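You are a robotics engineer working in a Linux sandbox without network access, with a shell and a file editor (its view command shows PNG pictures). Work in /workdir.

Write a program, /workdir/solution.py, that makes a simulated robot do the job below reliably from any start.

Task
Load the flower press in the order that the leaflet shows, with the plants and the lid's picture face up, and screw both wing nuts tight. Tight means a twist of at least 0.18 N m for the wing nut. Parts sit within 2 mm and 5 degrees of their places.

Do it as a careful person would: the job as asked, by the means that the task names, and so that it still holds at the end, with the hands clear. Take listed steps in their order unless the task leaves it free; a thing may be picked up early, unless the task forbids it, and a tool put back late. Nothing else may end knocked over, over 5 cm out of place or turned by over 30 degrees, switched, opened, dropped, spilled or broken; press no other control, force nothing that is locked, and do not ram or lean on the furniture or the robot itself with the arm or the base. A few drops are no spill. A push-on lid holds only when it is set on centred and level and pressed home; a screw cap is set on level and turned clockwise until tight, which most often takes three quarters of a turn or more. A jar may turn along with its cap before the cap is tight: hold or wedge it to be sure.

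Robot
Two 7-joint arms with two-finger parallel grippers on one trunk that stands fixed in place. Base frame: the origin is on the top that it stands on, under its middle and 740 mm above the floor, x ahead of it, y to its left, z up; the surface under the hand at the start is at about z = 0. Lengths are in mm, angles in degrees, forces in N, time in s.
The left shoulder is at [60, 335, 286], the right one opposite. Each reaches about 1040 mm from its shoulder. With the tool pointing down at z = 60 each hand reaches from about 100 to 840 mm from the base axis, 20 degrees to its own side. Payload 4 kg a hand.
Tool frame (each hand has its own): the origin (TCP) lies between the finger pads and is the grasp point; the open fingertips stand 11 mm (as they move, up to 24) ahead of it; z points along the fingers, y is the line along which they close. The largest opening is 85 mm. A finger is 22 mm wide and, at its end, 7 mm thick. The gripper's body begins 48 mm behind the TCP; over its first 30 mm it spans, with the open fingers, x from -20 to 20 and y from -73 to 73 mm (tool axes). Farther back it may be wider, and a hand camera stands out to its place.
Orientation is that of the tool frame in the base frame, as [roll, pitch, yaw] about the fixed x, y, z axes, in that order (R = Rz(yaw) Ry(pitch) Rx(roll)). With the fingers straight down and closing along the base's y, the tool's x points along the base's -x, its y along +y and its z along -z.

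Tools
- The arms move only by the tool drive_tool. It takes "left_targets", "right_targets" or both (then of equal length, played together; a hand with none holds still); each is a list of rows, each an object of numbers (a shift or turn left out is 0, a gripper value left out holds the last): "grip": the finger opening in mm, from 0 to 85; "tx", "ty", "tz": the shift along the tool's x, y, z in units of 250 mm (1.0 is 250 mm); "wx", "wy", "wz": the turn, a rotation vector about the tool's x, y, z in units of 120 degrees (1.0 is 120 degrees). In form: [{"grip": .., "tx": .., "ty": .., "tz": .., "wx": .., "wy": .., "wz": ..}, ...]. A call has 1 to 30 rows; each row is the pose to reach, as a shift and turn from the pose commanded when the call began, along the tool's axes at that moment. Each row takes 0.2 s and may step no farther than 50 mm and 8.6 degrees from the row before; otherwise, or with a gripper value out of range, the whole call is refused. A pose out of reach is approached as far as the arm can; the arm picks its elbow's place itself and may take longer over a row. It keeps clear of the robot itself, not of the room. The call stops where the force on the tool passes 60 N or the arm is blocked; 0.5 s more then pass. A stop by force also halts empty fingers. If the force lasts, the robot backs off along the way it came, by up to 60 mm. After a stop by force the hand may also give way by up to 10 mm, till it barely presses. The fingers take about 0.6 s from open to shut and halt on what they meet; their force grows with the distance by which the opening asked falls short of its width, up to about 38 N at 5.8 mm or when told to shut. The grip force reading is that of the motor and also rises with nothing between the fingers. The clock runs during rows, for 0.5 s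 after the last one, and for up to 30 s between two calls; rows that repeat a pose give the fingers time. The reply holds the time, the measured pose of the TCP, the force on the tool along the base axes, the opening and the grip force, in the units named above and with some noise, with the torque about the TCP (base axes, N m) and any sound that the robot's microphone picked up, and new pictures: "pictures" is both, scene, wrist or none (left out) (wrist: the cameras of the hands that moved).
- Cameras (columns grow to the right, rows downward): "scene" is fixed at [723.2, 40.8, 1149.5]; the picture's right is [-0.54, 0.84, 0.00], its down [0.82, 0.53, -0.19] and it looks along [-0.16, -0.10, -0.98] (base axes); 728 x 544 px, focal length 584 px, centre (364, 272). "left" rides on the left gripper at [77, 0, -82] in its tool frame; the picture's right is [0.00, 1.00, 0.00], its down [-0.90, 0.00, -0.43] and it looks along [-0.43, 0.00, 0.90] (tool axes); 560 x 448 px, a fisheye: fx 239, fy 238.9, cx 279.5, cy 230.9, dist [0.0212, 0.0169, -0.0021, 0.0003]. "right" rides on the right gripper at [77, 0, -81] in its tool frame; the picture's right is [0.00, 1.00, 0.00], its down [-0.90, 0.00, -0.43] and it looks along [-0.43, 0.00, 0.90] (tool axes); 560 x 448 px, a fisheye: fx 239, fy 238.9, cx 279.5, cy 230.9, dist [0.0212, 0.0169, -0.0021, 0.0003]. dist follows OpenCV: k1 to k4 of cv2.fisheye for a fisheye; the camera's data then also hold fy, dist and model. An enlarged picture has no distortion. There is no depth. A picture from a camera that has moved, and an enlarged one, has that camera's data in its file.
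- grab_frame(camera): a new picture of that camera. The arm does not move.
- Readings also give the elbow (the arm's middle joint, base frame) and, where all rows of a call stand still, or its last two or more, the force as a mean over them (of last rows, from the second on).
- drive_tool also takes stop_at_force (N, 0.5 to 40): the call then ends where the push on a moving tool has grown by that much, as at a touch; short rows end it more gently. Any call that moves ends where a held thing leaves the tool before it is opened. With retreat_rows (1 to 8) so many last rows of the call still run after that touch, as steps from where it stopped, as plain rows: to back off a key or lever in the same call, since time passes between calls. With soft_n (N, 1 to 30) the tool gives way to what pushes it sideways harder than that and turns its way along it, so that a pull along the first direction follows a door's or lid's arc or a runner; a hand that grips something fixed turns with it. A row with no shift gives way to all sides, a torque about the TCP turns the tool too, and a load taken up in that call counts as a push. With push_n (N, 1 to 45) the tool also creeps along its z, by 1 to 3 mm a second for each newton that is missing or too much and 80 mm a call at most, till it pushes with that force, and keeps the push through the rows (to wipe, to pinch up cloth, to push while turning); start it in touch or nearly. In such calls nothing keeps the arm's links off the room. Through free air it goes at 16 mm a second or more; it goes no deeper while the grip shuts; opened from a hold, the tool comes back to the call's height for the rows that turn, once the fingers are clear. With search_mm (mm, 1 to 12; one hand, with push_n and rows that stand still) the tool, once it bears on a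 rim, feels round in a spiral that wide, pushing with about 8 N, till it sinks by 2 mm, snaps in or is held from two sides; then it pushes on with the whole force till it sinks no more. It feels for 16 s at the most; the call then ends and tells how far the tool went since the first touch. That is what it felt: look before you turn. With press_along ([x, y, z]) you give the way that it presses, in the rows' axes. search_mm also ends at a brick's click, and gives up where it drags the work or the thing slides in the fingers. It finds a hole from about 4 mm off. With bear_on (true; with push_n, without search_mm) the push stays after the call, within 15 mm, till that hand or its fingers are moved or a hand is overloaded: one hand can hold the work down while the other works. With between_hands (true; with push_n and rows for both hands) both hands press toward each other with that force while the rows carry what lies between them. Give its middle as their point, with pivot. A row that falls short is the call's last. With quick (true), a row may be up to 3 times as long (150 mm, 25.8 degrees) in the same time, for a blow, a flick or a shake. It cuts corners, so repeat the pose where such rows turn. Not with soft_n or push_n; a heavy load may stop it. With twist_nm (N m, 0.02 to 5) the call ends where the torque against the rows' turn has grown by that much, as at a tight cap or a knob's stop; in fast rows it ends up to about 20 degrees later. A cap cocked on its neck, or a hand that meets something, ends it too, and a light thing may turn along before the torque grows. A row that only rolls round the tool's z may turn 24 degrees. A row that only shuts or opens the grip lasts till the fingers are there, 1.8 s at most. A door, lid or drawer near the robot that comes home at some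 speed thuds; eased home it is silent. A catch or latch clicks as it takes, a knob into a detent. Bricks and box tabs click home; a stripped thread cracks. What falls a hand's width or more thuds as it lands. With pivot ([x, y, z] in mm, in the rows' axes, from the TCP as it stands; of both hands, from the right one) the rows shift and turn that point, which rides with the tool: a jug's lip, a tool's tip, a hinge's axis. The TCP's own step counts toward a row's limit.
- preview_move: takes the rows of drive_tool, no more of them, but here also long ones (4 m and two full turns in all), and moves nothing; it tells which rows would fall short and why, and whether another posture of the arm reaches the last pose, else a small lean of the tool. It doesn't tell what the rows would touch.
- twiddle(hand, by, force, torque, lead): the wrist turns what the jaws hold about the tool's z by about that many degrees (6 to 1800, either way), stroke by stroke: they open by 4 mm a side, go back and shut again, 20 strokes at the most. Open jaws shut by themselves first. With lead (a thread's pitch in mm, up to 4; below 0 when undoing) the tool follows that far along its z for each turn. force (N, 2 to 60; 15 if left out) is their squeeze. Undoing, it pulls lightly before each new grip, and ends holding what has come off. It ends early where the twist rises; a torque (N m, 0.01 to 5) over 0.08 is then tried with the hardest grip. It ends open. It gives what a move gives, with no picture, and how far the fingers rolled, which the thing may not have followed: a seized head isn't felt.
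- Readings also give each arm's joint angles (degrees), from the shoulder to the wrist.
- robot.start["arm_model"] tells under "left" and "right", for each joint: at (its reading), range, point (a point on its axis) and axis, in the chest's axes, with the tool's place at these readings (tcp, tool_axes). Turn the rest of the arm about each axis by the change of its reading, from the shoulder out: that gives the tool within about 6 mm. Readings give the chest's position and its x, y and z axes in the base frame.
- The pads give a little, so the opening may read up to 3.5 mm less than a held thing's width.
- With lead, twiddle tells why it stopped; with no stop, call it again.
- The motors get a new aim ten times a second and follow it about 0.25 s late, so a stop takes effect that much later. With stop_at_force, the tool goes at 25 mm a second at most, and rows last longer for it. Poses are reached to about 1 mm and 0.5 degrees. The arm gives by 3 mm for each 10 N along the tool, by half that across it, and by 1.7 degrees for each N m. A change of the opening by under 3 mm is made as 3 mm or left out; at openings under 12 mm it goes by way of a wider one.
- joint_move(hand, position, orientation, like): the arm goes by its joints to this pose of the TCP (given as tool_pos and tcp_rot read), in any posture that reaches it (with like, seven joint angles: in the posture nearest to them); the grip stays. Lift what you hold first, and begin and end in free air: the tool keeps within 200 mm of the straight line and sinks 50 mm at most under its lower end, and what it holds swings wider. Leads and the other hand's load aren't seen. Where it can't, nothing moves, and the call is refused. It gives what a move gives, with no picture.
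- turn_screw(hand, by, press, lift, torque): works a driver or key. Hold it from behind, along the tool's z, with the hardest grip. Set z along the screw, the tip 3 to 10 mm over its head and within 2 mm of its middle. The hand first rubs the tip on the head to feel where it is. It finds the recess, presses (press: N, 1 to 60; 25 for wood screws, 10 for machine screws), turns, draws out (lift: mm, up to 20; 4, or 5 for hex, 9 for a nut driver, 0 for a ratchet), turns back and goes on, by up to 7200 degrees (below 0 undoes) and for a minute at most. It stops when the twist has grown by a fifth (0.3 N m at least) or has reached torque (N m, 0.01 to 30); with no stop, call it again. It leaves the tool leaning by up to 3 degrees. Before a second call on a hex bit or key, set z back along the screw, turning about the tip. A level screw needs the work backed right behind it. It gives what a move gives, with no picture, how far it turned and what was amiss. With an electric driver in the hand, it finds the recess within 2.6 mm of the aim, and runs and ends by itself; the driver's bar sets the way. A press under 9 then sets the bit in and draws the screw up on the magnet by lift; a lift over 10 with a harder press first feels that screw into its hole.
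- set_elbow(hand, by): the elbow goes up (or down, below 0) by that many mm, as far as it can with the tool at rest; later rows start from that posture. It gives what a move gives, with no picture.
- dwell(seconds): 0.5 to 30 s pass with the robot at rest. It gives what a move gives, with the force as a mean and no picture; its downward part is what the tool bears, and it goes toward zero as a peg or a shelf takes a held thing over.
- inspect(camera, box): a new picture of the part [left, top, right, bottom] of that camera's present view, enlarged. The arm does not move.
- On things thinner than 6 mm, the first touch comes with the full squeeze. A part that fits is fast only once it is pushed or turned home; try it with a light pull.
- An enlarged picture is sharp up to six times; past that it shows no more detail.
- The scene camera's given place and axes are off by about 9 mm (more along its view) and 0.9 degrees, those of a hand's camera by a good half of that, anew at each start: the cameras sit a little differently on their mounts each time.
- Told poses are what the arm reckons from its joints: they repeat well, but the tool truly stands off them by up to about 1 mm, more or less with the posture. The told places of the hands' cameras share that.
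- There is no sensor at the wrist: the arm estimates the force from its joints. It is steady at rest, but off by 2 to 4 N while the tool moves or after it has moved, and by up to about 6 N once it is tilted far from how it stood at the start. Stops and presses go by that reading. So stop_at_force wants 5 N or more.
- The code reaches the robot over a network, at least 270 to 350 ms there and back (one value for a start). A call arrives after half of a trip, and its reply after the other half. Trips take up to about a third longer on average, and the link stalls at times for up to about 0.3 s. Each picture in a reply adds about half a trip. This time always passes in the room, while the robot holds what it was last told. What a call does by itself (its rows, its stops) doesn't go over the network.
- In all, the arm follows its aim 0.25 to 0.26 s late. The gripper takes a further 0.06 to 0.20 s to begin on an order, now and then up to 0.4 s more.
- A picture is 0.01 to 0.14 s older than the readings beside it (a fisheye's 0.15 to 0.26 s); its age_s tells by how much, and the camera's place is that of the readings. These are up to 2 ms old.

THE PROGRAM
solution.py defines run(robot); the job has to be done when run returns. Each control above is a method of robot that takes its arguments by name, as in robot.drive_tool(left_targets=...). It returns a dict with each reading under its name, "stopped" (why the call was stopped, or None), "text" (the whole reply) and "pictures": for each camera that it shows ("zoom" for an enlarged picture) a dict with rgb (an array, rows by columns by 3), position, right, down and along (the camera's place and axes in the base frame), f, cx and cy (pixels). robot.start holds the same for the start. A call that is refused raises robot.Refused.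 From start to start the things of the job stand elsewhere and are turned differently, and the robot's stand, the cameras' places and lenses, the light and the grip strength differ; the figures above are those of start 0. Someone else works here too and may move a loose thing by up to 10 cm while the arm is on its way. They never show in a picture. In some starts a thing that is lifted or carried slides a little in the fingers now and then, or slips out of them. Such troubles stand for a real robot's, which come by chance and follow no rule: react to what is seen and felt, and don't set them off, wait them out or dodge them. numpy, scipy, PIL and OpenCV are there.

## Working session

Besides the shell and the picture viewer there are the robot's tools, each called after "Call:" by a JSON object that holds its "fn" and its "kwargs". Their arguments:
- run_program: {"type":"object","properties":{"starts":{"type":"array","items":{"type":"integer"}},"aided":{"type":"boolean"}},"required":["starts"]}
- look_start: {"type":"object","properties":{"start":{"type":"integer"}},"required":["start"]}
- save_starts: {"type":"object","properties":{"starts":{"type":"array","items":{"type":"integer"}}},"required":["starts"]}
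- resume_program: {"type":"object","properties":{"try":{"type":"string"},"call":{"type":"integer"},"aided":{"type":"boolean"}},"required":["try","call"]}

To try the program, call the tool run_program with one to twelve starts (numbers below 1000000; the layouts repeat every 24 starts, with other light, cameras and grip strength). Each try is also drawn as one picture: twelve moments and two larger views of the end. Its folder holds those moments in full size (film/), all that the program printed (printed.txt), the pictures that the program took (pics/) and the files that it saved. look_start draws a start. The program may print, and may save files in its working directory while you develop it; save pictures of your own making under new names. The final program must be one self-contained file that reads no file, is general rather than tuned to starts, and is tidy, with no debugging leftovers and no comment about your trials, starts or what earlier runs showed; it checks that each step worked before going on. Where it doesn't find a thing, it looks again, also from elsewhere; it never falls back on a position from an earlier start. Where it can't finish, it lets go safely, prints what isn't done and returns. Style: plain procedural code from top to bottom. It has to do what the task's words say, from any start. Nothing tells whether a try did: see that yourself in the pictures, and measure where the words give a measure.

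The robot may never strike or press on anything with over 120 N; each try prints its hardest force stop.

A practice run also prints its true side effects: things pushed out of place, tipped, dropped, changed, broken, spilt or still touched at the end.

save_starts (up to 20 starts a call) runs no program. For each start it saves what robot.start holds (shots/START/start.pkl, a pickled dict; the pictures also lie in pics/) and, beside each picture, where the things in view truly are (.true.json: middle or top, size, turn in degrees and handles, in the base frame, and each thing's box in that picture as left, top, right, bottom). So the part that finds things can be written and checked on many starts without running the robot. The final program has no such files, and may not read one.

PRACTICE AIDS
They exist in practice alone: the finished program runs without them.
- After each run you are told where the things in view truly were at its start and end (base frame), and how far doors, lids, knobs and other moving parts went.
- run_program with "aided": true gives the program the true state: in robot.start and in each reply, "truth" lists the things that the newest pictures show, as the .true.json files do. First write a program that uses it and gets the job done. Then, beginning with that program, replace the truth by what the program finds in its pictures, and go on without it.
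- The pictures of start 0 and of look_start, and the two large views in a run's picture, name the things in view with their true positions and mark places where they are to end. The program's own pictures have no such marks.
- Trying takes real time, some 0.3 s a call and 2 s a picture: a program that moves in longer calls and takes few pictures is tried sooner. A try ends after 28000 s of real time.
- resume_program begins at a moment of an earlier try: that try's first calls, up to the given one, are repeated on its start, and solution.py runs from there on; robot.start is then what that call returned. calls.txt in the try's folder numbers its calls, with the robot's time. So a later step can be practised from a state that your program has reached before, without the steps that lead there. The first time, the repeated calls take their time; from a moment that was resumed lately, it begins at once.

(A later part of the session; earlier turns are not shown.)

Call:
{"fn": "run_program", "kwargs": {"starts": [148,151,156,124,126,110,122,272,142,153,154,158]}}

```text
start 148: the program ran to its end; ended at 1686 s after 876 calls; force stops 0; side effects: none; picture: runs/049_start148/film.png
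truly, at the start (base frame, mm): flower press base middle [464.0, 75.0, 30.0], turned 78.0 degrees; corrugated card middle [423.0, -233.0, 20.0], turned 91.0 degrees; daisy sheet middle [587.0, -229.0, 20.0], turned 91.0 degrees; blotter middle [341.0, -234.0, 20.0], turned 91.0 degrees; corrugated card middle [578.0, 313.0, 20.0], turned 90.0 degrees; fern sheet middle [414.0, 313.0, 20.0], turned 90.0 degrees; blotter middle [496.0, 313.0, 20.0], turned 90.0 degrees; corrugated card middle [505.0, -231.0, 20.0], turned 91.0 degrees; press lid middle [260.0, 360.0, 17.0], turned 152.0 degrees; brass washer middle [552.0, -363.0, 20.0], turned 91.0 degrees; brass washer middle [540.0, 446.0, 20.0], turned 90.0 degrees; wing nut middle [521.0, -375.0, 16.0], turned -82.0 degrees; wing nut middle [385.0, 476.0, 9.0], turned 6.0 degrees; fern sheet board middle [455.0, 340.0, 11.0], turned 90.0 degrees; daisy sheet board middle [465.0, -259.0, 11.0], turned 91.0 degrees; flower press leaflet middle [174.0, 4.0, 133.0], turned 93.0 degrees
truly, at the end (base frame, mm): flower press base middle [465.0, 76.0, 30.0], turned 76.0 degrees; corrugated card middle [465.0, 76.0, 16.0], turned 75.0 degrees; daisy sheet middle [465.0, 76.0, 19.0], turned 75.0 degrees; blotter middle [465.0, 76.0, 22.0], turned 76.0 degrees; corrugated card middle [465.0, 76.0, 36.0], turned 76.0 degrees; fern sheet middle [465.0, 77.0, 29.0], turned 76.0 degrees; blotter middle [466.0, 75.0, 32.0], turned 75.0 degrees; corrugated card middle [465.0, 76.0, 26.0], turned 76.0 degrees; press lid middle [466.0, 76.0, 44.0], turned 76.0 degrees; brass washer middle [445.0, -4.0, 51.0], turned 91.0 degrees; brass washer middle [485.0, 155.0, 51.0], turned 90.0 degrees; wing nut middle [445.0, -4.0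, 62.0], turned -139.0 degrees; wing nut middle [485.0, 155.0, 62.0], turned 83.0 degrees; fern sheet board middle [455.0, 341.0, 11.0], turned 90.0 degrees; daisy sheet board middle [464.0, -261.0, 11.0], turned 91.0 degrees
The press is loaded and both wing nuts are tight.

start 151: the program ran to its end; ended at 1445 s after 776 calls; force stops 0; side effects: none; picture: runs/049_start151/film.png
truly, at the start (base frame, mm): flower press base middle [442.0, 71.0, 30.0], turned 108.0 degrees; corrugated card middle [422.0, -234.0, 20.0], turned 88.0 degrees; daisy sheet middle [586.0, -240.0, 20.0], turned 88.0 degrees; blotter middle [340.0, -231.0, 20.0], turned 88.0 degrees; corrugated card middle [578.0, 313.0, 20.0], turned 90.0 degrees; fern sheet middle [414.0, 313.0, 20.0], turned 90.0 degrees; blotter middle [496.0, 313.0, 20.0], turned 90.0 degrees; corrugated card middle [504.0, -237.0, 20.0], turned 88.0 degrees; press lid middle [253.0, 367.0, 17.0], turned -19.0 degrees; brass washer middle [544.0, -371.0, 20.0], turned 88.0 degrees; brass washer middle [540.0, 446.0, 20.0], turned 90.0 degrees; wing nut middle [469.0, -369.0, 19.0], turned 178.0 degrees; wing nut middle [387.0, 458.0, 15.0], turned -147.0 degrees; fern sheet board middle [455.0, 340.0, 11.0], turned 90.0 degrees; daisy sheet board middle [462.0, -263.0, 11.0], turned 88.0 degrees; flower press leaflet middle [170.0, 32.0, 133.0], turned 90.0 degrees
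truly, at the end (base frame, mm): flower press base middle [445.0, 72.0, 30.0], turned 105.0 degrees; corrugated card middle [445.0, 73.0, 16.0], turned 105.0 degrees; daisy sheet middle [445.0, 72.0, 19.0], turned 105.0 degrees; blotter middle [446.0, 73.0, 22.0], turned 105.0 degrees; corrugated card middle [445.0, 73.0, 36.0], turned 106.0 degrees; blotter middle [445.0, 73.0, 32.0], turned 105.0 degrees; corrugated card middle [445.0, 72.0, 26.0], turned 105.0 degrees; press lid middle [445.0, 72.0, 44.0], turned -74.0 degrees; brass washer middle [467.0, -7.0, 51.0], turned 84.0 degrees; brass washer middle [423.0, 151.0, 51.0], turned 87.0 degrees; wing nut middle [467.0, -7.0, 62.0], turned 33.0 degrees; wing nut middle [424.0, 152.0, 62.0], turned 83.0 degrees; fern sheet board middle [455.0, 340.0, 11.0], turned 90.0 degrees; daisy sheet board middle [462.0, -263.0, 11.0], turned 88.0 degrees
The press is loaded and both wing nuts are tight.

start 156: the program ran to its end; ended at 1551 s after 799 calls; force stops 0; side effects: none; picture: runs/049_start156/film.png
truly, at the start (base frame, mm): flower press base middle [480.0, -43.0, 30.0], turned 84.0 degrees; corrugated card middle [424.0, -319.0, 20.0], turned 91.0 degrees; daisy sheet middle [588.0, -314.0, 20.0], turned 91.0 degrees; blotter middle [342.0, -321.0, 20.0], turned 91.0 degrees; corrugated card middle [581.0, 214.0, 20.0], turned 90.0 degrees; fern sheet middle [417.0, 216.0, 20.0], turned 90.0 degrees; blotter middle [499.0, 215.0, 20.0], turned 90.0 degrees; corrugated card middle [506.0, -316.0, 20.0], turned 91.0 degrees; press lid middle [261.0, 247.0, 17.0], turned 22.0 degrees; brass washer middle [553.0, -448.0, 20.0], turned 91.0 degrees; brass washer middle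 [544.0, 348.0, 20.0], turned 90.0 degrees; wing nut middle [425.0, -497.0, 6.0], turned -11.0 degrees; wing nut middle [416.0, 356.0, 15.0], turned -92.0 degrees; fern sheet board middle [458.0, 242.0, 11.0], turned 90.0 degrees; daisy sheet board middle [466.0, -344.0, 11.0], turned 91.0 degrees; flower press leaflet middle [171.0, -49.0, 133.0], turned 94.0 degrees
truly, at the end (base frame, mm): flower press base middle [486.0, -45.0, 30.0], turned 82.0 degrees; corrugated card middle [486.0, -44.0, 26.0], turned 81.0 degrees; daisy sheet middle [485.0, -44.0, 19.0], turned 82.0 degrees; blotter middle [486.0, -45.0, 22.0], turned 82.0 degrees; corrugated card middle [485.0, -45.0, 36.0], turned 82.0 degrees; fern sheet middle [486.0, -45.0, 29.0], turned 81.0 degrees; blotter middle [486.0, -46.0, 32.0], turned 81.0 degrees; corrugated card middle [486.0, -44.0, 16.0], turned 81.0 degrees; press lid middle [485.0, -44.0, 44.0], turned -98.0 degrees; brass washer middle [474.0, -126.0, 51.0], turned 102.0 degrees; brass washer middle [497.0, 36.0, 51.0], turned 88.0 degrees; wing nut middle [474.0, -126.0, 62.0], turned 82.0 degrees; wing nut middle [498.0, 36.0, 62.0], turned 74.0 degrees; daisy sheet board middle [466.0, -344.0, 11.0], turned 91.0 degrees; fern sheet board middle [459.0, 242.0, 11.0], turned 90.0 degrees
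The press is loaded and both wing nuts are tight.

start 124: the program ran to its end; ended at 1498 s after 799 calls; force stops 0; side effects: none; picture: runs/049_start124/film.png
truly, at the start (base frame, mm): flower press base middle [464.0, 75.0, 30.0], turned 78.0 degrees; corrugated card middle [423.0, -233.0, 20.0], turned 91.0 degrees; daisy sheet middle [587.0, -229.0, 20.0], turned 91.0 degrees; blotter middle [341.0, -234.0, 20.0], turned 91.0 degrees; corrugated card middle [578.0, 313.0, 20.0], turned 90.0 degrees; fern sheet middle [414.0, 313.0, 20.0], turned 90.0 degrees; blotter middle [496.0, 313.0, 20.0], turned 90.0 degrees; corrugated card middle [505.0, -231.0, 20.0], turned 91.0 degrees; press lid middle [260.0, 360.0, 17.0], turned 152.0 degrees; brass washer middle [552.0, -363.0, 20.0], turned 91.0 degrees; brass washer middle [540.0, 446.0, 20.0], turned 90.0 degrees; wing nut middle [521.0, -375.0, 16.0], turned -82.0 degrees; wing nut middle [385.0, 476.0, 9.0], turned 6.0 degrees; fern sheet board middle [455.0, 340.0, 11.0], turned 90.0 degrees; daisy sheet board middle [465.0, -259.0, 11.0], turned 91.0 degrees; flower press leaflet middle [174.0, 4.0, 133.0], turned 93.0 degrees
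truly, at the end (base frame, mm): flower press base middle [468.0, 74.0, 30.0], turned 77.0 degrees; corrugated card middle [469.0, 73.0, 26.0], turned 77.0 degrees; blotter middle [468.0, 74.0, 22.0], turned 76.0 degrees; corrugated card middle [468.0, 74.0, 36.0], turned 77.0 degrees; fern sheet middle [469.0, 73.0, 29.0], turned 76.0 degrees; blotter middle [468.0, 73.0, 32.0], turned 76.0 degrees; corrugated card middle [468.0, 74.0, 16.0], turned 76.0 degrees; press lid middle [468.0, 73.0, 44.0], turned 77.0 degrees; brass washer middle [450.0, -6.0, 51.0], turned 89.0 degrees; brass washer middle [486.0, 154.0, 51.0], turned 90.0 degrees; wing nut middle [449.0, -6.0, 62.0], turned 22.0 degrees; wing nut middle [487.0, 153.0, 62.0], turned 79.0 degrees; fern sheet board middle [455.0, 340.0, 11.0], turned 90.0 degrees; daisy sheet board middle [465.0, -259.0, 11.0], turned 91.0 degrees
The press is loaded and both wing nuts are tight.

start 126: the program ran to its end; ended at 1428 s after 740 calls; force stops 0; side effects: none; picture: runs/049_start126/film.png
truly, at the start (base frame, mm): flower press base middle [445.0, -56.0, 30.0], turned 70.0 degrees; corrugated card middle [424.0, -327.0, 20.0], turned 96.0 degrees; daisy sheet middle [587.0, -309.0, 20.0], turned 96.0 degrees; blotter middle [342.0, -336.0, 20.0], turned 96.0 degrees; corrugated card middle [578.0, 213.0, 20.0], turned 90.0 degrees; fern sheet middle [414.0, 213.0, 20.0], turned 90.0 degrees; blotter middle [496.0, 213.0, 20.0], turned 90.0 degrees; corrugated card middle [505.0, -318.0, 20.0], turned 96.0 degrees; press lid middle [332.0, 213.0, 24.0], turned 90.0 degrees; brass washer middle [563.0, -446.0, 20.0], turned 96.0 degrees; brass washer middle [540.0,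 346.0, 20.0], turned 90.0 degrees; wing nut middle [497.0, -473.0, 15.0], turned -76.0 degrees; wing nut middle [424.0, 359.0, 16.0], turned -97.0 degrees; daisy sheet board middle [467.0, -350.0, 11.0], turned 96.0 degrees; fern sheet board middle [455.0, 240.0, 11.0], turned 90.0 degrees; flower press leaflet middle [180.0, -32.0, 133.0], turned 89.0 degrees
truly, at the end (base frame, mm): flower press base middle [446.0, -56.0, 30.0], turned 68.0 degrees; corrugated card middle [446.0, -57.0, 16.0], turned 68.0 degrees; daisy sheet middle [446.0, -57.0, 19.0], turned 68.0 degrees; blotter middle [446.0, -57.0, 22.0], turned 68.0 degrees; corrugated card middle [446.0, -57.0, 36.0], turned 69.0 degrees; fern sheet middle [447.0, -56.0, 29.0], turned 68.0 degrees; blotter middle [447.0, -57.0, 32.0], turned 68.0 degrees; corrugated card middle [446.0, -57.0, 26.0], turned 68.0 degrees; press lid middle [446.0, -57.0, 44.0], turned 69.0 degrees; brass washer middle [416.0, -133.0, 51.0], turned 77.0 degrees; brass washer middle [476.0, 20.0, 51.0], turned 90.0 degrees; wing nut middle [284.0, -216.0, 6.0], turned 98.0 degrees; wing nut middle [477.0, 20.0, 62.0], turned -167.0 degrees; daisy sheet board middle [466.0, -340.0, 11.0], turned 96.0 degrees; fern sheet board middle [455.0, 240.0, 11.0], turned 90.0 degrees
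Not done: right nut, last check of the nuts.

start 110: the program ran to its end; ended at 1637 s after 843 calls; force stops 0; side effects: none; picture: runs/049_start110/film.png
truly, at the start (base frame, mm): flower press base middle [453.0, 89.0, 30.0], turned 121.0 degrees; corrugated card middle [414.0, -220.0, 20.0], turned 91.0 degrees; daisy sheet middle [578.0, -217.0, 20.0], turned 91.0 degrees; blotter middle [332.0, -221.0, 20.0], turned 91.0 degrees; corrugated card middle [584.0, 325.0, 20.0], turned 91.0 degrees; fern sheet middle [420.0, 322.0, 20.0], turned 91.0 degrees; blotter middle [502.0, 323.0, 20.0], turned 91.0 degrees; corrugated card middle [496.0, -218.0, 20.0], turned 91.0 degrees; press lid middle [255.0, 333.0, 17.0], turned -15.0 degrees; brass washer middle [542.0, -351.0, 20.0], turned 91.0 degrees; brass washer middle [543.0, 457.0, 20.0], turned 91.0 degrees; wing nut middle [606.0, -385.0, 6.0], turned -31.0 degrees; wing nut middle [500.0, 449.0, 15.0], turned 13.0 degrees; fern sheet board middle [460.0, 349.0, 11.0], turned 91.0 degrees; daisy sheet board middle [455.0, -246.0, 11.0], turned 91.0 degrees; flower press leaflet middle [168.0, 45.0, 133.0], turned 90.0 degrees
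truly, at the end (base frame, mm): flower press base middle [458.0, 91.0, 30.0], turned 119.0 degrees; corrugated card middle [458.0, 90.0, 16.0], turned 119.0 degrees; daisy sheet middle [458.0, 91.0, 19.0], turned 119.0 degrees; blotter middle [458.0, 90.0, 22.0], turned 119.0 degrees; corrugated card middle [457.0, 91.0, 36.0], turned 119.0 degrees; fern sheet middle [457.0, 91.0, 29.0], turned 119.0 degrees; blotter middle [458.0, 91.0, 32.0], turned 119.0 degrees; corrugated card middle [458.0, 91.0, 26.0], turned 119.0 degrees; press lid middle [457.0, 91.0, 44.0], turned -61.0 degrees; brass washer middle [498.0, 19.0, 51.0], turned 89.0 degrees; brass washer middle [418.0, 162.0, 51.0], turned 90.0 degrees; wing nut middle [498.0, 19.0, 62.0], turned -150.0 degrees; wing nut middle [418.0, 162.0, 62.0], turned -104.0 degrees; fern sheet board middle [460.0, 349.0, 11.0], turned 91.0 degrees; daisy sheet board middle [455.0, -246.0, 11.0], turned 91.0 degrees
The press is loaded and both wing nuts are tight.

start 122: the program ran to its end; ended at 1504 s after 782 calls; force stops 0; side effects: none; picture: runs/049_start122/film.png
truly, at the start (base frame, mm): flower press base middle [494.0, 1.0, 30.0], turned 78.0 degrees; corrugated card middle [469.0, -275.0, 20.0], turned 90.0 degrees; daisy sheet middle [633.0, -275.0, 20.0], turned 90.0 degrees; blotter middle [387.0, -275.0, 20.0], turned 90.0 degrees; corrugated card middle [628.0, 263.0, 20.0], turned 90.0 degrees; fern sheet middle [464.0, 263.0, 20.0], turned 90.0 degrees; blotter middle [546.0, 263.0, 20.0], turned 90.0 degrees; corrugated card middle [551.0, -275.0, 20.0], turned 90.0 degrees; press lid middle [382.0, 263.0, 24.0], turned 90.0 degrees; brass washer middle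 [595.0, -408.0, 20.0], turned 90.0 degrees; brass washer middle [590.0, 396.0, 20.0], turned 90.0 degrees; wing nut middle [477.0, -417.0, 16.0], turned -62.0 degrees; wing nut middle [545.0, 392.0, 16.0], turned -146.0 degrees; daisy sheet board middle [510.0, -302.0, 11.0], turned 90.0 degrees; fern sheet board middle [505.0, 290.0, 11.0], turned 90.0 degrees; flower press leaflet middle [212.0, 9.0, 133.0], turned 90.0 degrees
truly, at the end (base frame, mm): flower press base middle [498.0, 0.0, 30.0], turned 76.0 degrees; corrugated card middle [499.0, 0.0, 16.0], turned 76.0 degrees; daisy sheet middle [499.0, 0.0, 19.0], turned 76.0 degrees; blotter middle [498.0, 0.0, 22.0], turned 76.0 degrees; corrugated card middle [498.0, 0.0, 36.0], turned 77.0 degrees; fern sheet middle [498.0, -1.0, 29.0], turned 76.0 degrees; blotter middle [498.0, 0.0, 32.0], turned 77.0 degrees; corrugated card middle [499.0, 0.0, 26.0], turned 76.0 degrees; press lid middle [498.0, -1.0, 44.0], turned 77.0 degrees; brass washer middle [479.0, -80.0, 51.0], turned 88.0 degrees; brass washer middle [517.0, 80.0, 51.0], turned 72.0 degrees; wing nut middle [479.0, -80.0, 62.0], turned -146.0 degrees; wing nut middle [517.0, 80.0, 62.0], turned 72.0 degrees; daisy sheet board middle [510.0, -302.0, 11.0], turned 90.0 degrees; fern sheet board middle [505.0, 290.0, 11.0], turned 90.0 degrees
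The press is loaded and both wing nuts are tight.

start 272: the program ran to its end; ended at 1320 s after 699 calls; force stops 0; side effects: none; picture: runs/049_start272/film.png
truly, at the start (base frame, mm): flower press base middle [466.0, -3.0, 30.0], turned 115.0 degrees; corrugated card middle [468.0, -292.0, 20.0], turned 92.0 degrees; daisy sheet middle [632.0, -287.0, 20.0], turned 92.0 degrees; blotter middle [386.0, -295.0, 20.0], turned 92.0 degrees; corrugated card middle [631.0, 260.0, 20.0], turned 88.0 degrees; fern sheet middle [467.0, 266.0, 20.0], turned 88.0 degrees; blotter middle [549.0, 263.0, 20.0], turned 88.0 degrees; corrugated card middle [550.0, -290.0, 20.0], turned 92.0 degrees; press lid middle [396.0, 267.0, 24.0], turned 88.0 degrees; brass washer middle [598.0, -421.0, 20.0], turned 92.0 degrees; brass washer middle [598.0, 394.0, 20.0], turned 88.0 degrees; wing nut middle [549.0, -420.0, 16.0], turned 41.0 degrees; wing nut middle [432.0, 415.0, 15.0], turned -21.0 degrees; daisy sheet board middle [510.0, -318.0, 11.0], turned 92.0 degrees; fern sheet board middle [509.0, 291.0, 11.0], turned 88.0 degrees; flower press leaflet middle [214.0, -42.0, 133.0], turned 90.0 degrees
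truly, at the end (base frame, mm): flower press base middle [466.0, -3.0, 30.0], turned 112.0 degrees; corrugated card middle [466.0, -3.0, 16.0], turned 112.0 degrees; daisy sheet middle [466.0, -4.0, 19.0], turned 112.0 degrees; blotter middle [466.0, -4.0, 22.0], turned 112.0 degrees; corrugated card middle [465.0, -3.0, 36.0], turned 113.0 degrees; fern sheet middle [465.0, -4.0, 29.0], turned 113.0 degrees; blotter middle [466.0, -3.0, 32.0], turned 112.0 degrees; corrugated card middle [466.0, -3.0, 26.0], turned 113.0 degrees; press lid middle [465.0, -3.0, 44.0], turned 113.0 degrees; brass washer middle [496.0, -79.0, 51.0], turned 89.0 degrees; brass washer middle [434.0, 72.0, 51.0], turned 84.0 degrees; wing nut middle [497.0, -79.0, 62.0], turned -151.0 degrees; wing nut middle [434.0, 72.0, 62.0], turned 79.0 degrees; daisy sheet board middle [509.0, -318.0, 11.0], turned 92.0 degrees; fern sheet board middle [509.0, 291.0, 11.0], turned 88.0 degrees
The press is loaded and both wing nuts are tight.

start 142: the program ran to its end; ended at 1478 s after 784 calls; force stops 0; side effects: none; picture: runs/049_start142/film.png
truly, at the start (base frame, mm): flower press base middle [461.0, 22.0, 30.0], turned 81.0 degrees; corrugated card middle [464.0, -263.0, 20.0], turned 90.0 degrees; daisy sheet middle [628.0, -263.0, 20.0], turned 90.0 degrees; blotter middle [382.0, -263.0, 20.0], turned 90.0 degrees; corrugated card middle [628.0, 263.0, 20.0], turned 90.0 degrees; fern sheet middle [464.0, 263.0, 20.0], turned 90.0 degrees; blotter middle [546.0, 263.0, 20.0], turned 90.0 degrees; corrugated card middle [546.0, -263.0, 20.0], turned 90.0 degrees; press lid middle [404.0, 273.0, 22.0], turned 90.0 degrees; brass washer middle [590.0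, -396.0, 20.0], turned 90.0 degrees; brass washer middle [590.0, 396.0, 20.0], turned 90.0 degrees; wing nut middle [453.0, -450.0, 7.0], turned 110.0 degrees; wing nut middle [433.0, 426.0, 7.0], turned 20.0 degrees; fern sheet board middle [505.0, 290.0, 11.0], turned 90.0 degrees; daisy sheet board middle [505.0, -290.0, 11.0], turned 90.0 degrees; flower press leaflet middle [224.0, 12.0, 133.0], turned 89.0 degrees
truly, at the end (base frame, mm): flower press base middle [459.0, 23.0, 30.0], turned 79.0 degrees; corrugated card middle [459.0, 23.0, 16.0], turned 79.0 degrees; daisy sheet middle [459.0, 22.0, 19.0], turned 79.0 degrees; blotter middle [458.0, 24.0, 22.0], turned 79.0 degrees; corrugated card middle [459.0, 22.0, 35.0], turned 80.0 degrees; fern sheet middle [459.0, 22.0, 29.0], turned 79.0 degrees; blotter middle [459.0, 22.0, 32.0], turned 79.0 degrees; corrugated card middle [459.0, 23.0, 26.0], turned 79.0 degrees; press lid middle [459.0, 22.0, 43.0], turned 79.0 degrees; brass washer middle [443.0, -58.0, 51.0], turned 89.0 degrees; brass washer middle [473.0, 103.0, 51.0], turned 89.0 degrees; wing nut middle [444.0, -58.0, 62.0], turned -175.0 degrees; wing nut middle [474.0, 103.0, 62.0], turned 27.0 degrees; fern sheet board middle [505.0, 290.0, 11.0], turned 90.0 degrees; daisy sheet board middle [505.0, -290.0, 11.0], turned 90.0 degrees
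The press is loaded and both wing nuts are tight.

start 153: the program ran to its end; ended at 1376 s after 742 calls; force stops 0; side effects: none; picture: runs/049_start153/film.png
truly, at the start (base frame, mm): flower press base middle [480.0, -22.0, 30.0], turned 91.0 degrees; corrugated card middle [464.0, -263.0, 20.0], turned 90.0 degrees; daisy sheet middle [628.0, -263.0, 20.0], turned 90.0 degrees; blotter middle [382.0, -263.0, 20.0], turned 90.0 degrees; corrugated card middle [633.0, 265.0, 20.0], turned 93.0 degrees; fern sheet middle [469.0, 257.0, 20.0], turned 93.0 degrees; blotter middle [551.0, 261.0, 20.0], turned 93.0 degrees; corrugated card middle [546.0, -263.0, 20.0], turned 90.0 degrees; press lid middle [402.0, 205.0, 24.0], turned -97.0 degrees; brass washer middle [590.0, -396.0, 20.0], turned 90.0 degrees; brass washer middle [589.0, 396.0, 20.0], turned 93.0 degrees; wing nut middle [481.0, -398.0, 16.0], turned 33.0 degrees; wing nut middle [492.0, 407.0, 16.0], turned 101.0 degrees; fern sheet board middle [509.0, 286.0, 11.0], turned 93.0 degrees; flower press leaflet middle [211.0, 39.0, 133.0], turned 85.0 degrees; daisy sheet board middle [505.0, -290.0, 11.0], turned 90.0 degrees
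truly, at the end (base frame, mm): flower press base middle [489.0, -22.0, 30.0], turned 89.0 degrees; corrugated card middle [489.0, -22.0, 16.0], turned 89.0 degrees; daisy sheet middle [489.0, -23.0, 19.0], turned 89.0 degrees; blotter middle [489.0, -22.0, 22.0], turned 89.0 degrees; corrugated card middle [489.0, -23.0, 36.0], turned 89.0 degrees; fern sheet middle [489.0, -22.0, 29.0], turned -91.0 degrees; blotter middle [489.0, -23.0, 32.0], turned 88.0 degrees; corrugated card middle [489.0, -22.0, 26.0], turned 89.0 degrees; press lid middle [489.0, -22.0, 44.0], turned -91.0 degrees; brass washer middle [487.0, -104.0, 51.0], turned 88.0 degrees; brass washer middle [491.0, 60.0, 51.0], turned 91.0 degrees; wing nut middle [487.0, -104.0, 62.0], turned -148.0 degrees; wing nut middle [491.0, 60.0, 62.0], turned 78.0 degrees; daisy sheet board middle [505.0, -290.0, 11.0], turned 90.0 degrees; fern sheet board middle [510.0, 289.0, 11.0], turned 93.0 degrees
The press is loaded and both wing nuts are tight.

start 154: the program ran to its end; ended at 1458 s after 788 calls; force stops 0; side effects: none; picture: runs/049_start154/film.png
truly, at the start (base frame, mm): flower press base middle [443.0, -34.0, 30.0], turned 84.0 degrees; corrugated card middle [415.0, -304.0, 20.0], turned 88.0 degrees; daisy sheet middle [579.0, -309.0, 20.0], turned 88.0 degrees; blotter middle [333.0, -301.0, 20.0], turned 88.0 degrees; corrugated card middle [585.0, 229.0, 20.0], turned 94.0 degrees; fern sheet middle [421.0, 217.0, 20.0], turned 94.0 degrees; blotter middle [503.0, 223.0, 20.0], turned 94.0 degrees; corrugated card middle [497.0, -307.0, 20.0], turned 88.0 degrees; press lid middle [340.0, 211.0, 24.0], turned 94.0 degrees; brass washer middle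 [537.0, -441.0, 20.0], turned 88.0 degrees; brass washer middle [538.0, 359.0, 20.0], turned 94.0 degrees; wing nut middle [462.0, -438.0, 19.0], turned 178.0 degrees; wing nut middle [461.0, 384.0, 8.0], turned 74.0 degrees; daisy sheet board middle [456.0, -332.0, 11.0], turned 88.0 degrees; fern sheet board middle [460.0, 247.0, 11.0], turned 94.0 degrees; flower press leaflet middle [168.0, -48.0, 133.0], turned 90.0 degrees
truly, at the end (base frame, mm): flower press base middle [446.0, -33.0, 30.0], turned 83.0 degrees; corrugated card middle [446.0, -33.0, 16.0], turned 83.0 degrees; daisy sheet middle [446.0, -33.0, 19.0], turned 83.0 degrees; blotter middle [445.0, -32.0, 32.0], turned 83.0 degrees; corrugated card middle [446.0, -33.0, 26.0], turned 83.0 degrees; fern sheet middle [446.0, -33.0, 29.0], turned 83.0 degrees; blotter middle [446.0, -32.0, 22.0], turned 83.0 degrees; corrugated card middle [446.0, -33.0, 36.0], turned 83.0 degrees; press lid middle [446.0, -33.0, 44.0], turned 83.0 degrees; brass washer middle [436.0, -114.0, 51.0], turned 87.0 degrees; brass washer middle [455.0, 49.0, 51.0], turned 95.0 degrees; wing nut middle [435.0, -114.0, 62.0], turned 33.0 degrees; wing nut middle [456.0, 49.0, 62.0], turned 74.0 degrees; daisy sheet board middle [456.0, -333.0, 11.0], turned 88.0 degrees; fern sheet board middle [460.0, 246.0, 11.0], turned 94.0 degrees
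The press is loaded and both wing nuts are tight.

start 158: the program ran to its end; ended at 1650 s after 847 calls; force stops 0; side effects: none; picture: runs/049_start158/film.png
truly, at the start (base frame, mm): flower press base middle [453.0, 89.0, 30.0], turned 121.0 degrees; corrugated card middle [414.0, -220.0, 20.0], turned 91.0 degrees; daisy sheet middle [578.0, -217.0, 20.0], turned 91.0 degrees; blotter middle [332.0, -221.0, 20.0], turned 91.0 degrees; corrugated card middle [584.0, 325.0, 20.0], turned 91.0 degrees; fern sheet middle [420.0, 321.0, 20.0], turned 91.0 degrees; blotter middle [502.0, 323.0, 20.0], turned 91.0 degrees; corrugated card middle [496.0, -218.0, 20.0], turned 91.0 degrees; press lid middle [255.0, 333.0, 17.0], turned -15.0 degrees; brass washer middle [542.0, -351.0, 20.0], turned 91.0 degrees; brass washer middle [543.0, 457.0, 20.0], turned 91.0 degrees; wing nut middle [606.0, -385.0, 6.0], turned -32.0 degrees; wing nut middle [500.0, 449.0, 15.0], turned 13.0 degrees; fern sheet board middle [460.0, 349.0, 11.0], turned 91.0 degrees; daisy sheet board middle [455.0, -246.0, 11.0], turned 91.0 degrees; flower press leaflet middle [168.0, 45.0, 133.0], turned 90.0 degrees
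truly, at the end (base frame, mm): flower press base middle [430.0, 75.0, 30.0], turned 119.0 degrees; corrugated card middle [430.0, 75.0, 16.0], turned 119.0 degrees; daisy sheet middle [430.0, 76.0, 19.0], turned 119.0 degrees; blotter middle [431.0, 75.0, 22.0], turned 119.0 degrees; corrugated card middle [430.0, 76.0, 35.0], turned 119.0 degrees; fern sheet middle [429.0, 76.0, 29.0], turned 119.0 degrees; blotter middle [430.0, 76.0, 32.0], turned 119.0 degrees; corrugated card middle [430.0, 76.0, 26.0], turned 119.0 degrees; press lid middle [430.0, 76.0, 43.0], turned -61.0 degrees; brass washer middle [470.0, 4.0, 51.0], turned 88.0 degrees; brass washer middle [390.0, 147.0, 51.0], turned 89.0 degrees; wing nut middle [469.0, 4.0, 62.0], turned 174.0 degrees; wing nut middle [390.0, 147.0, 62.0], turned 78.0 degrees; fern sheet board middle [461.0, 349.0, 11.0], turned 91.0 degrees; daisy sheet board middle [455.0, -246.0, 11.0], turned 91.0 degrees
The press is loaded and both wing nuts are tight.
```

```bash
cd /workdir; tail -n 60 runs/049_start126/log.txt | cut -c1-220; wc -l parts/*; cat parts/72_small.py
```

```text
[669 1211s]   try nut [ 431.72 -155.43   55.  ] 0.24
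[670 1211s]   try nut [ 411. -167.   12.] 0.18
   #671 drive r [387.8, -213.8, 105.2] [179.9, 0.0, 89.9] F[1.2, 0.8, 0.2] M[-0.22, 0.11, -0.04] w85.3/0.0 J[19, 23, -1, 122, 1, 35, 70]  
   #673 drive r [453.0, -198.7, 105.4] [180.0, 0.0, 90.0] F[-1.5, 0.4, 0.2] M[-0.18, -0.43, 0.04] w85.3/0.0 J[18, 30, -1, 109, 1, 41, 71]  
   #675 drive r [322.9, -197.9, 105.4] [179.9, 0.0, 90.1] F[1.5, -0.2, -0.4] M[0.1, -0.02, 0.0] w85.3/0.0 J[24, 18, -3, 131, 2, 31, 62]  
   #677 drive r [388.3, -142.8, 105.5] [-180.0, 0.0, 90.1] F[-1.2, -0.6, -0.1] M[-0.05, -0.44, 0.0] w85.3/0.0 J[29, 26, -1, 116, 1, 38, 60]  
[678 1246s] part nut [ 396.16 -136.47   -0.33] 86.99 63.46 0.19
   #679 drive r [540.1, 0.7, 164.8] [-179.8, -0.1, 165.1] F[0.3, 0.2, 0.7] M[-0.17, -0.28, -0.01] w85.3/0.1 J[25, 46, -19, 67, 15, 70, 121]  
[681 1262s]   try nut [604.  97.  12.] 0.29
[682 1262s]   try nut [563. 158.  12.] 0.24
[683 1262s]   try nut [400. 154.  12.] 0.23
[684 1262s]   try nut [427. 155.  12.] 0.25
[685 1262s]   try nut [483. 154.  12.] 0.3
[686 1262s]   try nut [446.18 -56.2   55.  ] 0.27
[687 1262s]   try nut [447.81 -66.8   55.  ] 0.3
[688 1262s]   try nut [432.32 -96.16  55.  ] 0.28
[689 1262s]   try nut [ 419.27 -124.7    55.  ] 0.33
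[690 1262s]   try nut [ 413.56 -137.75   55.  ] 0.33
[691 1262s]   try nut [614. -93.  12.] 0.32
[692 1262s]   try nut [613.   1.  12.] 0.38
[693 1262s]   try nut [511. 156.  12.] 0.23
   #694 drive r [609.9, -79.0, 105.0] [179.9, 0.2, 89.8] F[-0.3, 1.0, -0.7] M[-0.17, -0.24, 0.08] w85.3/0.0 J[24, 50, -2, 66, 2, 63, 64]  
   #696 drive r [674.8, -63.9, 105.1] [179.9, 0.2, 89.9] F[-0.5, -0.2, -0.3] M[-0.15, -0.26, 0.03] w85.3/0.1 J[23, 60, -2, 44, 2, 76, 66]  
   #698 drive r [544.0, -63.1, 105.7] [179.8, 0.2, 89.9] F[1.6, 0.6, 0.8] M[-0.11, 0.06, -0.15] w85.3/0.1 J[28, 44, -1, 80, 1, 56, 60]  
   #700 drive r [609.8, -8.9, 105.5] [179.9, 0.2, 89.9] F[-1.3, 0.5, 1.1] M[-0.14, -0.38, -0.02] w85.3/0.1 J[30, 55, -1, 56, 1, 69, 59]  
[701 1309s] part nut [615.69   0.19   2.82] 91.12 88.61 0.25
   #702 drive r [660.5, 0.0, 165.0] [180.0, -0.2, 164.8] F[-0.8, -0.3, -0.8] M[-0.12, -0.3, -0.03] w85.3/0.1 J[25, 63, -15, 29, 14, 89, 132]  
[704 1325s]   try nut [502.  24.  12.] 0.28
[705 1325s]   try nut [617.  95.  12.] 0.34
[706 1325s]   try nut [619.   0.  12.] 0.35
[707 1325s]   try nut [509. 154.  12.] 0.27
[708 1325s]   try nut [620. -93.  12.] 0.37
[709 1325s]   try nut [564. 155.  12.] 0.34
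[710 1325s]   try nut [592. 156.  12.] 0.28
[711 1325s]   try nut [ 609. -190.   12.] 0.27
   #712 drive r [619.6, -180.4, 78.8] [-180.0, -0.1, 89.9] F[0.7, 1.2, -0.1] M[-0.36, -0.04, 0.0] w85.3/0.0 J[15, 49, 0, 74, 0, 56, 75]  
   #714 drive r [684.7, -165.5, 78.1] [-179.9, 0.0, 90.0] F[0.2, -0.2, 0.6] M[-0.14, -0.24, 0.05] w85.3/0.0 J[15, 58, 0, 55, 0, 67, 76]  
   #716 drive r [554.9, -164.7, 78.6] [-180.0, 0.0, 90.0] F[2.0, 1.2, -0.2] M[-0.31, 0.05, -0.1] w85.3/0.1 J[19, 43, 1, 88, -1, 49, 72]  
   #718 drive r [619.9, -109.9, 77.8] [-179.9, 0.0, 90.0] F[0.4, 0.8, -0.6] M[-0.22, -0.23, 0.0] w85.3/0.0 J[22, 52, 1, 68, -1, 60, 69]  
[719 1358s] part nut [ 621.72 -101.55    7.86] 93.08 86.89 0.25
   #720 drive r [539.6, -539.1, 166.5] [179.8, 0.3, 164.8] F[-0.4, 1.3, 1.2] M[-0.28, -0.23, -0.05] w85.3/0.0 J[-40, 39, -28, 82, 19, 63, 173]  
[722 1374s]   try nut [ 412. -612.   12.] 0.34
[723 1374s]   try nut [ 496. -368.   12.] 0.29
[724 1374s]   try nut [ 578. -356.   12.] 0.26
[725 1374s]   try nut [ 611. -498.   12.] 0.32
[726 1374s]   try nut [ 413. -377.   12.] 0.32
[727 1374s]   try nut [ 558. -438.   12.] 0.23
[728 1374s]   try nut [ 505. -612.   12.] 0.34
[729 1374s]   try nut [ 522. -368.   12.] 0.21
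   #730 drive r [540.7, 150.0, 165.7] [179.9, 0.0, 164.7] F[0.2, 0.6, 0.8] M[-0.04, -0.04, -0.02] w85.3/0.0 J[39, 62, -26, 33, 23, 88, 112]  
[732 1402s]   try nut [611. 103.  12.] 0.26
[733 1402s]   try nut [460.  41.  12.] 0.36
[734 1402s]   try nut [565. 155.  12.] 0.32
[735 1402s]   try nut [482. 155.  12.] 0.33
[736 1402s]   try nut [537. 340.  12.] 0.27
[737 1402s]   try nut [427. 154.  12.] 0.27
[738 1402s]   try nut [506.  20.  12.] 0.34
[739 1402s]   try nut [401. 154.  12.] 0.22
   #740 drive r [439.4, -450.4, 230.8] [179.7, 0.0, 110.0] F[0.4, 1.2, -0.5] M[-0.37, 0.03, 0.0] w85.3/0.1 J[-29, 17, -14, 101, 5, 62, 123]  
[740 1428s] END ['right nut', 'last check of the nuts']
   47 parts/10_head.py
   61 parts/20_geom.py
  151 parts/30_motion.py
   57 parts/40_cam.py
  171 parts/45_look.py
  145 parts/50_plates.py
   89 parts/60_calib.py
   91 parts/65_press.py
  446 parts/70_stack.py
  235 parts/72_small.py
  112 parts/74_grasp.py
  117 parts/76_washer.py
  115 parts/78_nut.py
  181 parts/80_screw.py
   59 parts/90_run.py
 2077 total


# ---------------------------------------------------------------- finding washers and nuts
# Their frames have the origin in the middle of the foot and z along the hole; a nut's x runs along its wings.

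def part_model(kind):
    """A washer or nut as convex solids (outward normals with distances) and points along its sharp edges."""
    radius, height = (HUB_R, HUB_H) if kind == "nut" else (WASHER_R, WASHER_H)
    solids = [(np.vstack([ring(np.zeros(3), 1.0, 16)[0], Z, -Z]), np.r_[np.full(16, radius), height, 0])]
    lines = [ring(z * Z, r, int(4.8 * r)) for z in (0, height) for r in (radius, 4.1)]
    if kind == "nut":
        corners = np.array([[x, WING_Y, z] for x, z in WING])
        edges = np.roll(corners, -1, axis=0) - corners
        normals = unit(np.cross(Y, edges))
        distances = np.r_[(normals * corners).sum(axis=1), WING_Y, WING_Y]
        solids += [(np.vstack([normals * [side, 1, 1], Y, -Y]), distances) for side in (1, -1)]
        for corner, edge in zip(corners, edges):
            count = int(np.linalg.norm(edge) / 1.3) + 1
            points = corner + (np.arange(count)[:, None] + 0.5) / count * edge
            for mirror in ((1, 1, 1), (1, -1, 1), (-1, 1, 1), (-1, -1, 1)):
                lines.append((points * mirror, np.tile(unit(edge) * mirror, (count, 1))))
    return {"solids": solids, "radius": radius, "height": height,
            "points": np.vstack([line[0] for line in lines]), "tangents": np.vstack([line[1] for line in lines])}


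def part_edges(kind, view, pose):
    """The points and tangents of the edges that a view shows of a part, in the part's frame."""
    model, eye = state["models"][kind], local(pose, camera_pose(view)[0])
    flanks = np.array([side * model["radius"] * unit(np.cross(Z, eye)) + z * Z
                       for side in (1, -1) for z in np.arange(1, model["height"], 1.2)])
    points = np.vstack([model["points"], flanks])
    tangents = np.vstack([model["tangents"], np.tile(Z, (len(flanks), 1))])
    visible = np.ones(len(points), bool)
    for normals, distances in model["solids"]:
        room, rate = distances - 0.1 - points @ normals.T, (eye - points) @ normals.T
        reach = room / np.where(np.abs(rate) < 1e-9, 1e-9, rate)
        visible &= np.where(rate < 0, reach, 0).max(axis=1, initial=0) >= np.where(rate >= 0, reach, 1).min(axis=1)
    return points[visible], tangents[visible]


def middle_of(kind, pose):
    return place(pose, MIDDLE[kind] * Z)


def shrunk(view, point, scale):
    """An enlarged picture brought to about that many pixels for each mm at a point."""
    factor = min(1.0, scale * np.linalg.norm(point - camera_pose(view)[0]) / view["f"][0])
    size = np.round(np.array(view["rgb"].shape[1::-1]) * factor).astype(int)
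    factor = size / view["rgb"].shape[1::-1]
    rgb = cv2.resize(view["rgb"], size.tolist(), interpolation=cv2.INTER_AREA)
    return dict(view, rgb=rgb, f=view["f"] * factor, c=(view["c"] + 0.5) * factor - 0.5)


def attitudes(kind, upright):
    """The ways in which a part may stand and, unless it is known to be upright, lie or lean."""
    if kind == "washer":
        return [np.eye(3)] + [turn(yaw * Z) @ turn(tilt * X) for yaw in range(0, 360, 30) for tilt in (15, 30, 45)]
    lying = [turn(yaw * Z) @ turn(tilt * X) @ turn(roll * Z) for yaw in range(0, 360, 12)
             for tilt in (55, 75, 92, 112, 130) for roll in (-18, 0, 18)]
    rolled = [turn(yaw * Z) @ turn(tilt * X) @ turn(roll * Z) for yaw in range(0, 360, 15)
              for tilt in (70, 92, 114) for roll in (-60, -38, 38, 60, 90)]
    steep = [turn(yaw * Z) @ turn(tilt * X) @ turn(roll * Z) for yaw in range(0, 360, 30)
             for tilt in (28, 155) for roll in range(0, 180, 20)]
    standing = [turn(yaw * Z) for yaw in range(0, 180, 6)]
    return standing + ([] if upright else lying + rolled + steep + [axes @ turn(180 * X) for axes in standing])


def guess_parts(kind, views, centre, reach, rises, upright):
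    """Slide a part over the pictures in every attitude. Gives scores and poses, the best first."""
    views = [shrunk(view, centre, 2.0) for view in views]
    maps = [np.array([cv2.GaussianBlur(cv2.dilate(layer, np.ones((2, 2))), (0, 0), 0.7)
                      for layer in edge_maps(view, 0.7)]) for view in views]
    steps = np.arange(-reach, reach + 0.1, 0.6)
    places = centre + np.stack(np.meshgrid(steps, steps, rises), axis=-1).reshape(-1, len(rises), 3)
    shifts = [(project(view, places) - project(view, centre)).astype(np.float32) for view in views]
    found = []
    for axes in attitudes(kind, upright):
        pose, total = (centre - MIDDLE[kind] * axes[:, 2], axes), 0
        for view, layers, shift in zip(views, maps, shifts):
            points, tangents = part_edges(kind, view, pose)
            span = int(np.abs(shift).max()) + 1
            scores = shift_scores(view, layers, place(pose, points), tangents @ axes.T, span)
            total = total + sample(scores, shift + span)
        best = np.unravel_index(np.argmax(total), total.shape)
        found.append((total[best] / len(views), (pose[0] + places[best] - centre, axes)))
    return sorted(found, key=lambda item: -item[0])


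def part_match(kind, view, pose):
    """How clearly a picture shows edges where a part in that pose has them (0 to 1)."""
    view = shrunk(view, pose[0], 4.0)
    points, tangents = part_edges(kind, view, pose)
    shown = ~behind_gripper(view, place(pose, points))
    if shown.sum() < 15:
        return 0.0
    scores = shift_scores(view, edge_maps(view, 0.8), place(pose, points[shown]), tangents[shown] @ pose[1].T, 1, True)
    return float(scores.max())


def fit_part(kind, views, pose, reaches=(1.8, 1.2, 0.8, 0.5), spread=(5, 5, 5, 20, 20, 20), frame=np.eye(3)):
    """Fit a part's edges to pictures; spread bounds its shift and turn in a frame. Gives its pose and its match."""
    middle = (middle_of(kind, pose), pose[1])
    scales = [view["f"][0] / np.linalg.norm(middle[0] - camera_pose(view)[0]) for view in views]
    step = np.zeros(6 + 2 * len(views))

    def pose_at(x):
        return compose(nudge(middle, np.r_[frame @ x[:3], frame @ x[3:6]]), (-MIDDLE[kind] * Z, np.eye(3)))

    def slipped(x):
        """Each picture may be off by a little, as the arm is."""
        slips = x[6:].reshape(-1, 2)
        return [dict(view, c=view["c"] + scale * slip) for view, scale, slip in zip(views, scales, slips)]

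    def residuals(x):
        errors = [misfit(dict(edges, view=view), pose_at(x), 0.0) / edges["scale"]
                  for edges, view in zip(found, slipped(x))]
        return np.r_[np.arcsinh(np.concatenate(errors) / 0.2), x[:6] / spread, (x[:6] / spread) ** 2, x[6:] / VIEW_SLIP]

    for reach in reaches:
        found, pose = [], pose_at(step)
        for view in slipped(step):
            points, tangents = part_edges(kind, view, pose)
            pixels, across, scale, _, good = find_edges(view, place(pose, points), tangents @ pose[1].T, reach, 1.0)
            found.append({"points": points[good], "pixels": pixels[good], "across": across[good], "scale": scale[good]})
        if sum(len(edges["points"]) for edges in found) < 15:
            return pose, 0.0
        step = least_squares(residuals, step, loss="soft_l1", x_scale=np.r_[1, 1, 1, 5, 5, 5, np.ones(len(step) - 6)],
                             max_nfev=12).x
    pose = pose_at(step)
    match = float(np.mean([part_match(kind, view, pose) for view in slipped(step)]))
    middle = middle_of(kind, pose)
    # What the slips of the pictures have in common is a shift of the part.
    rates = np.vstack([(project(view, middle + frame.T) - project(view, middle)).T / scale
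                       for view, scale in zip(views, scales)])
    shift = np.linalg.solve(rates.T @ rates + np.diag((0.1 / np.array(spread[:3])) ** 2), rates.T @ step[6:])
    return (pose[0] + frame @ shift, pose[1]), match


def part_in(kind, views, centre, reach, rises):
    """The pose of the part that enlarged pictures of one place show, and how well it matches."""
    fits, tried = [], []
    for _, pose in guess_parts(kind, views, centre, reach, rises, False):
        if len(fits) < 5 and all(pose_gap(pose, other)[0] > 4 or pose_gap(pose, other)[1] > 20 for other in tried):
            tried.append(pose)
            fits.append(fit_part(kind, views, pose))
    pose = max(fits, key=lambda fit: fit[1])[0]
    if len(views) > 1:
        axes = turn(heading(pose[1][:, 0]) * Z) if lean(pose[1][:, 2]) < 12 else pose[1]
        fits += [fit_part(kind, views, (pose[0] + rise * Z, axes), (1.2, 0.8, 0.5)) for rise in (-1.2, 0, 1.2)]
    return max(fits, key=lambda fit: fit[1])


def clutter(view, centre, size):
    """Places where a picture shows edges of all directions, as a small part has them; the clearest first."""
    rgb, seen, points = plane_view(view, (at_height(centre, 12), np.eye(3)), size, 1.0)
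    seen = cv2.erode((seen & ~behind_gripper(view, points)).astype(np.uint8), np.ones((21, 21)))
    maps = edge_maps({"rgb": 60 * np.log(rgb + 25)}, 0.8)
    strength = [cv2.GaussianBlur(np.maximum(layer - 0.15, 0), (0, 0), 7) for layer in maps]
    score = np.sort(strength, axis=0)[:4].mean(axis=0) * seen
    rows, columns = np.nonzero((score > 0.02) & (score == cv2.dilate(score, np.ones((21, 21)))))
    return points[rows, columns][np.argsort(-score[rows, columns])]


def over_lid(point, margin=0.0):
    x, y, _ = local(state["press"], point)
    return abs(x) < PLATE[0] / 2 + margin and abs(y) < PLATE[1] / 2 + margin


def is_fitted(kind, point):
    return any(flat_gap(point, bolt_tip(end)) < 24 for end in state["fitted"][kind])


def measure_part(hand, kind, centre):
    """Look at a part closely from four sides. Gives its pose and the pictures, or None."""
    axes = facing(hand, 90)
    z = 105 if over_lid(centre, 130) else 78
    for _ in range(2):
        centre, views = at_height(centre, min(centre[2], LID_TOP + 12)), []
        for x, y in ((0, 0), (15, 65), (15, -65), (70, 0)):
            if travel(hand, camera_over(hand, centre + axes @ [x, y, 0], axes, z), z, grip=85):
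                views.append(zoom(hand, centre, 36))
        if len(views) < 2:
            break
        pose, match = part_in(kind, views, centre, 9, np.arange(-10.5, 10.6, 1.5))
        keep("part", views, pose, kind)
        say("part", kind, middle_of(kind, pose), lean(pose[1][:, 2]), 90 - lean(pose[1][:, 0]), match)
        if match > 0.4 and middle_of(kind, pose)[2] > -1:
            return None if is_fitted(kind, pose[0]) else (pose, views)
        pose, match = part_in(kind, views[:1], centre, 16, [0.0])
        if match < 0.36:
            break
        centre = middle_of(kind, pose)
    return None


def spot_part(hand, kind, x, y):
    """Look down from a height and try the likely places round there. Gives what measure_part gives."""
    travel(hand, (np.array([max(x + 40, 400), y, 165.0]), facing(hand, 165)), 130, grip=85)
    view = look(hand)
    keep("spot", view)
    eye, places, on_lid = camera_pose(view)[0], [], []
    for point in clutter(view, np.array([x, y, 0]), (300, 380)):
        high = eye + (point - eye) * (eye[2] - LID_TOP - 5) / (eye[2] - point[2])
        if over_lid(high):
            on_lid.append(high)
        elif point[0] > 335 or abs(point[1]) > 290:
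            places.append(point)
    likely = []
    for point in places[:5] + on_lid[:6] + places[5:8]:
        if not is_fitted(kind, point):
            close = zoom(hand, point, 36)
            pose, match = part_in(kind, [close], point, 12, [0.0])
            keep("try", close, pose, kind)
            say("  try", kind, point, match)
            if match > 0.36:
                likely.append((match, at_height(middle_of(kind, pose), point[2])))
            if match > 0.5:
                break
    for _, centre in sorted(likely, key=lambda item: -item[0])[:3]:
        found = measure_part(hand, kind, centre)
        if found is not None:
            return found
    return None


def find_part(hand, kind, near):
    """A loose washer or nut: first where it was last seen, then over the hand's side of the table."""
    park(OTHER[hand])
    stations = [(x, y * SIDE[hand]) for x, y in ((520, 400), (380, 420), (630, 400), (540, 200), (400, 170),
                                                 (500, 0), (620, 0), (500, 540), (500, -150))]
    for x, y in ([] if near is None else [near[:2]]) + stations:
        found = spot_part(hand, kind, x, y)
        if found is not None:
            return found
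    return None
```

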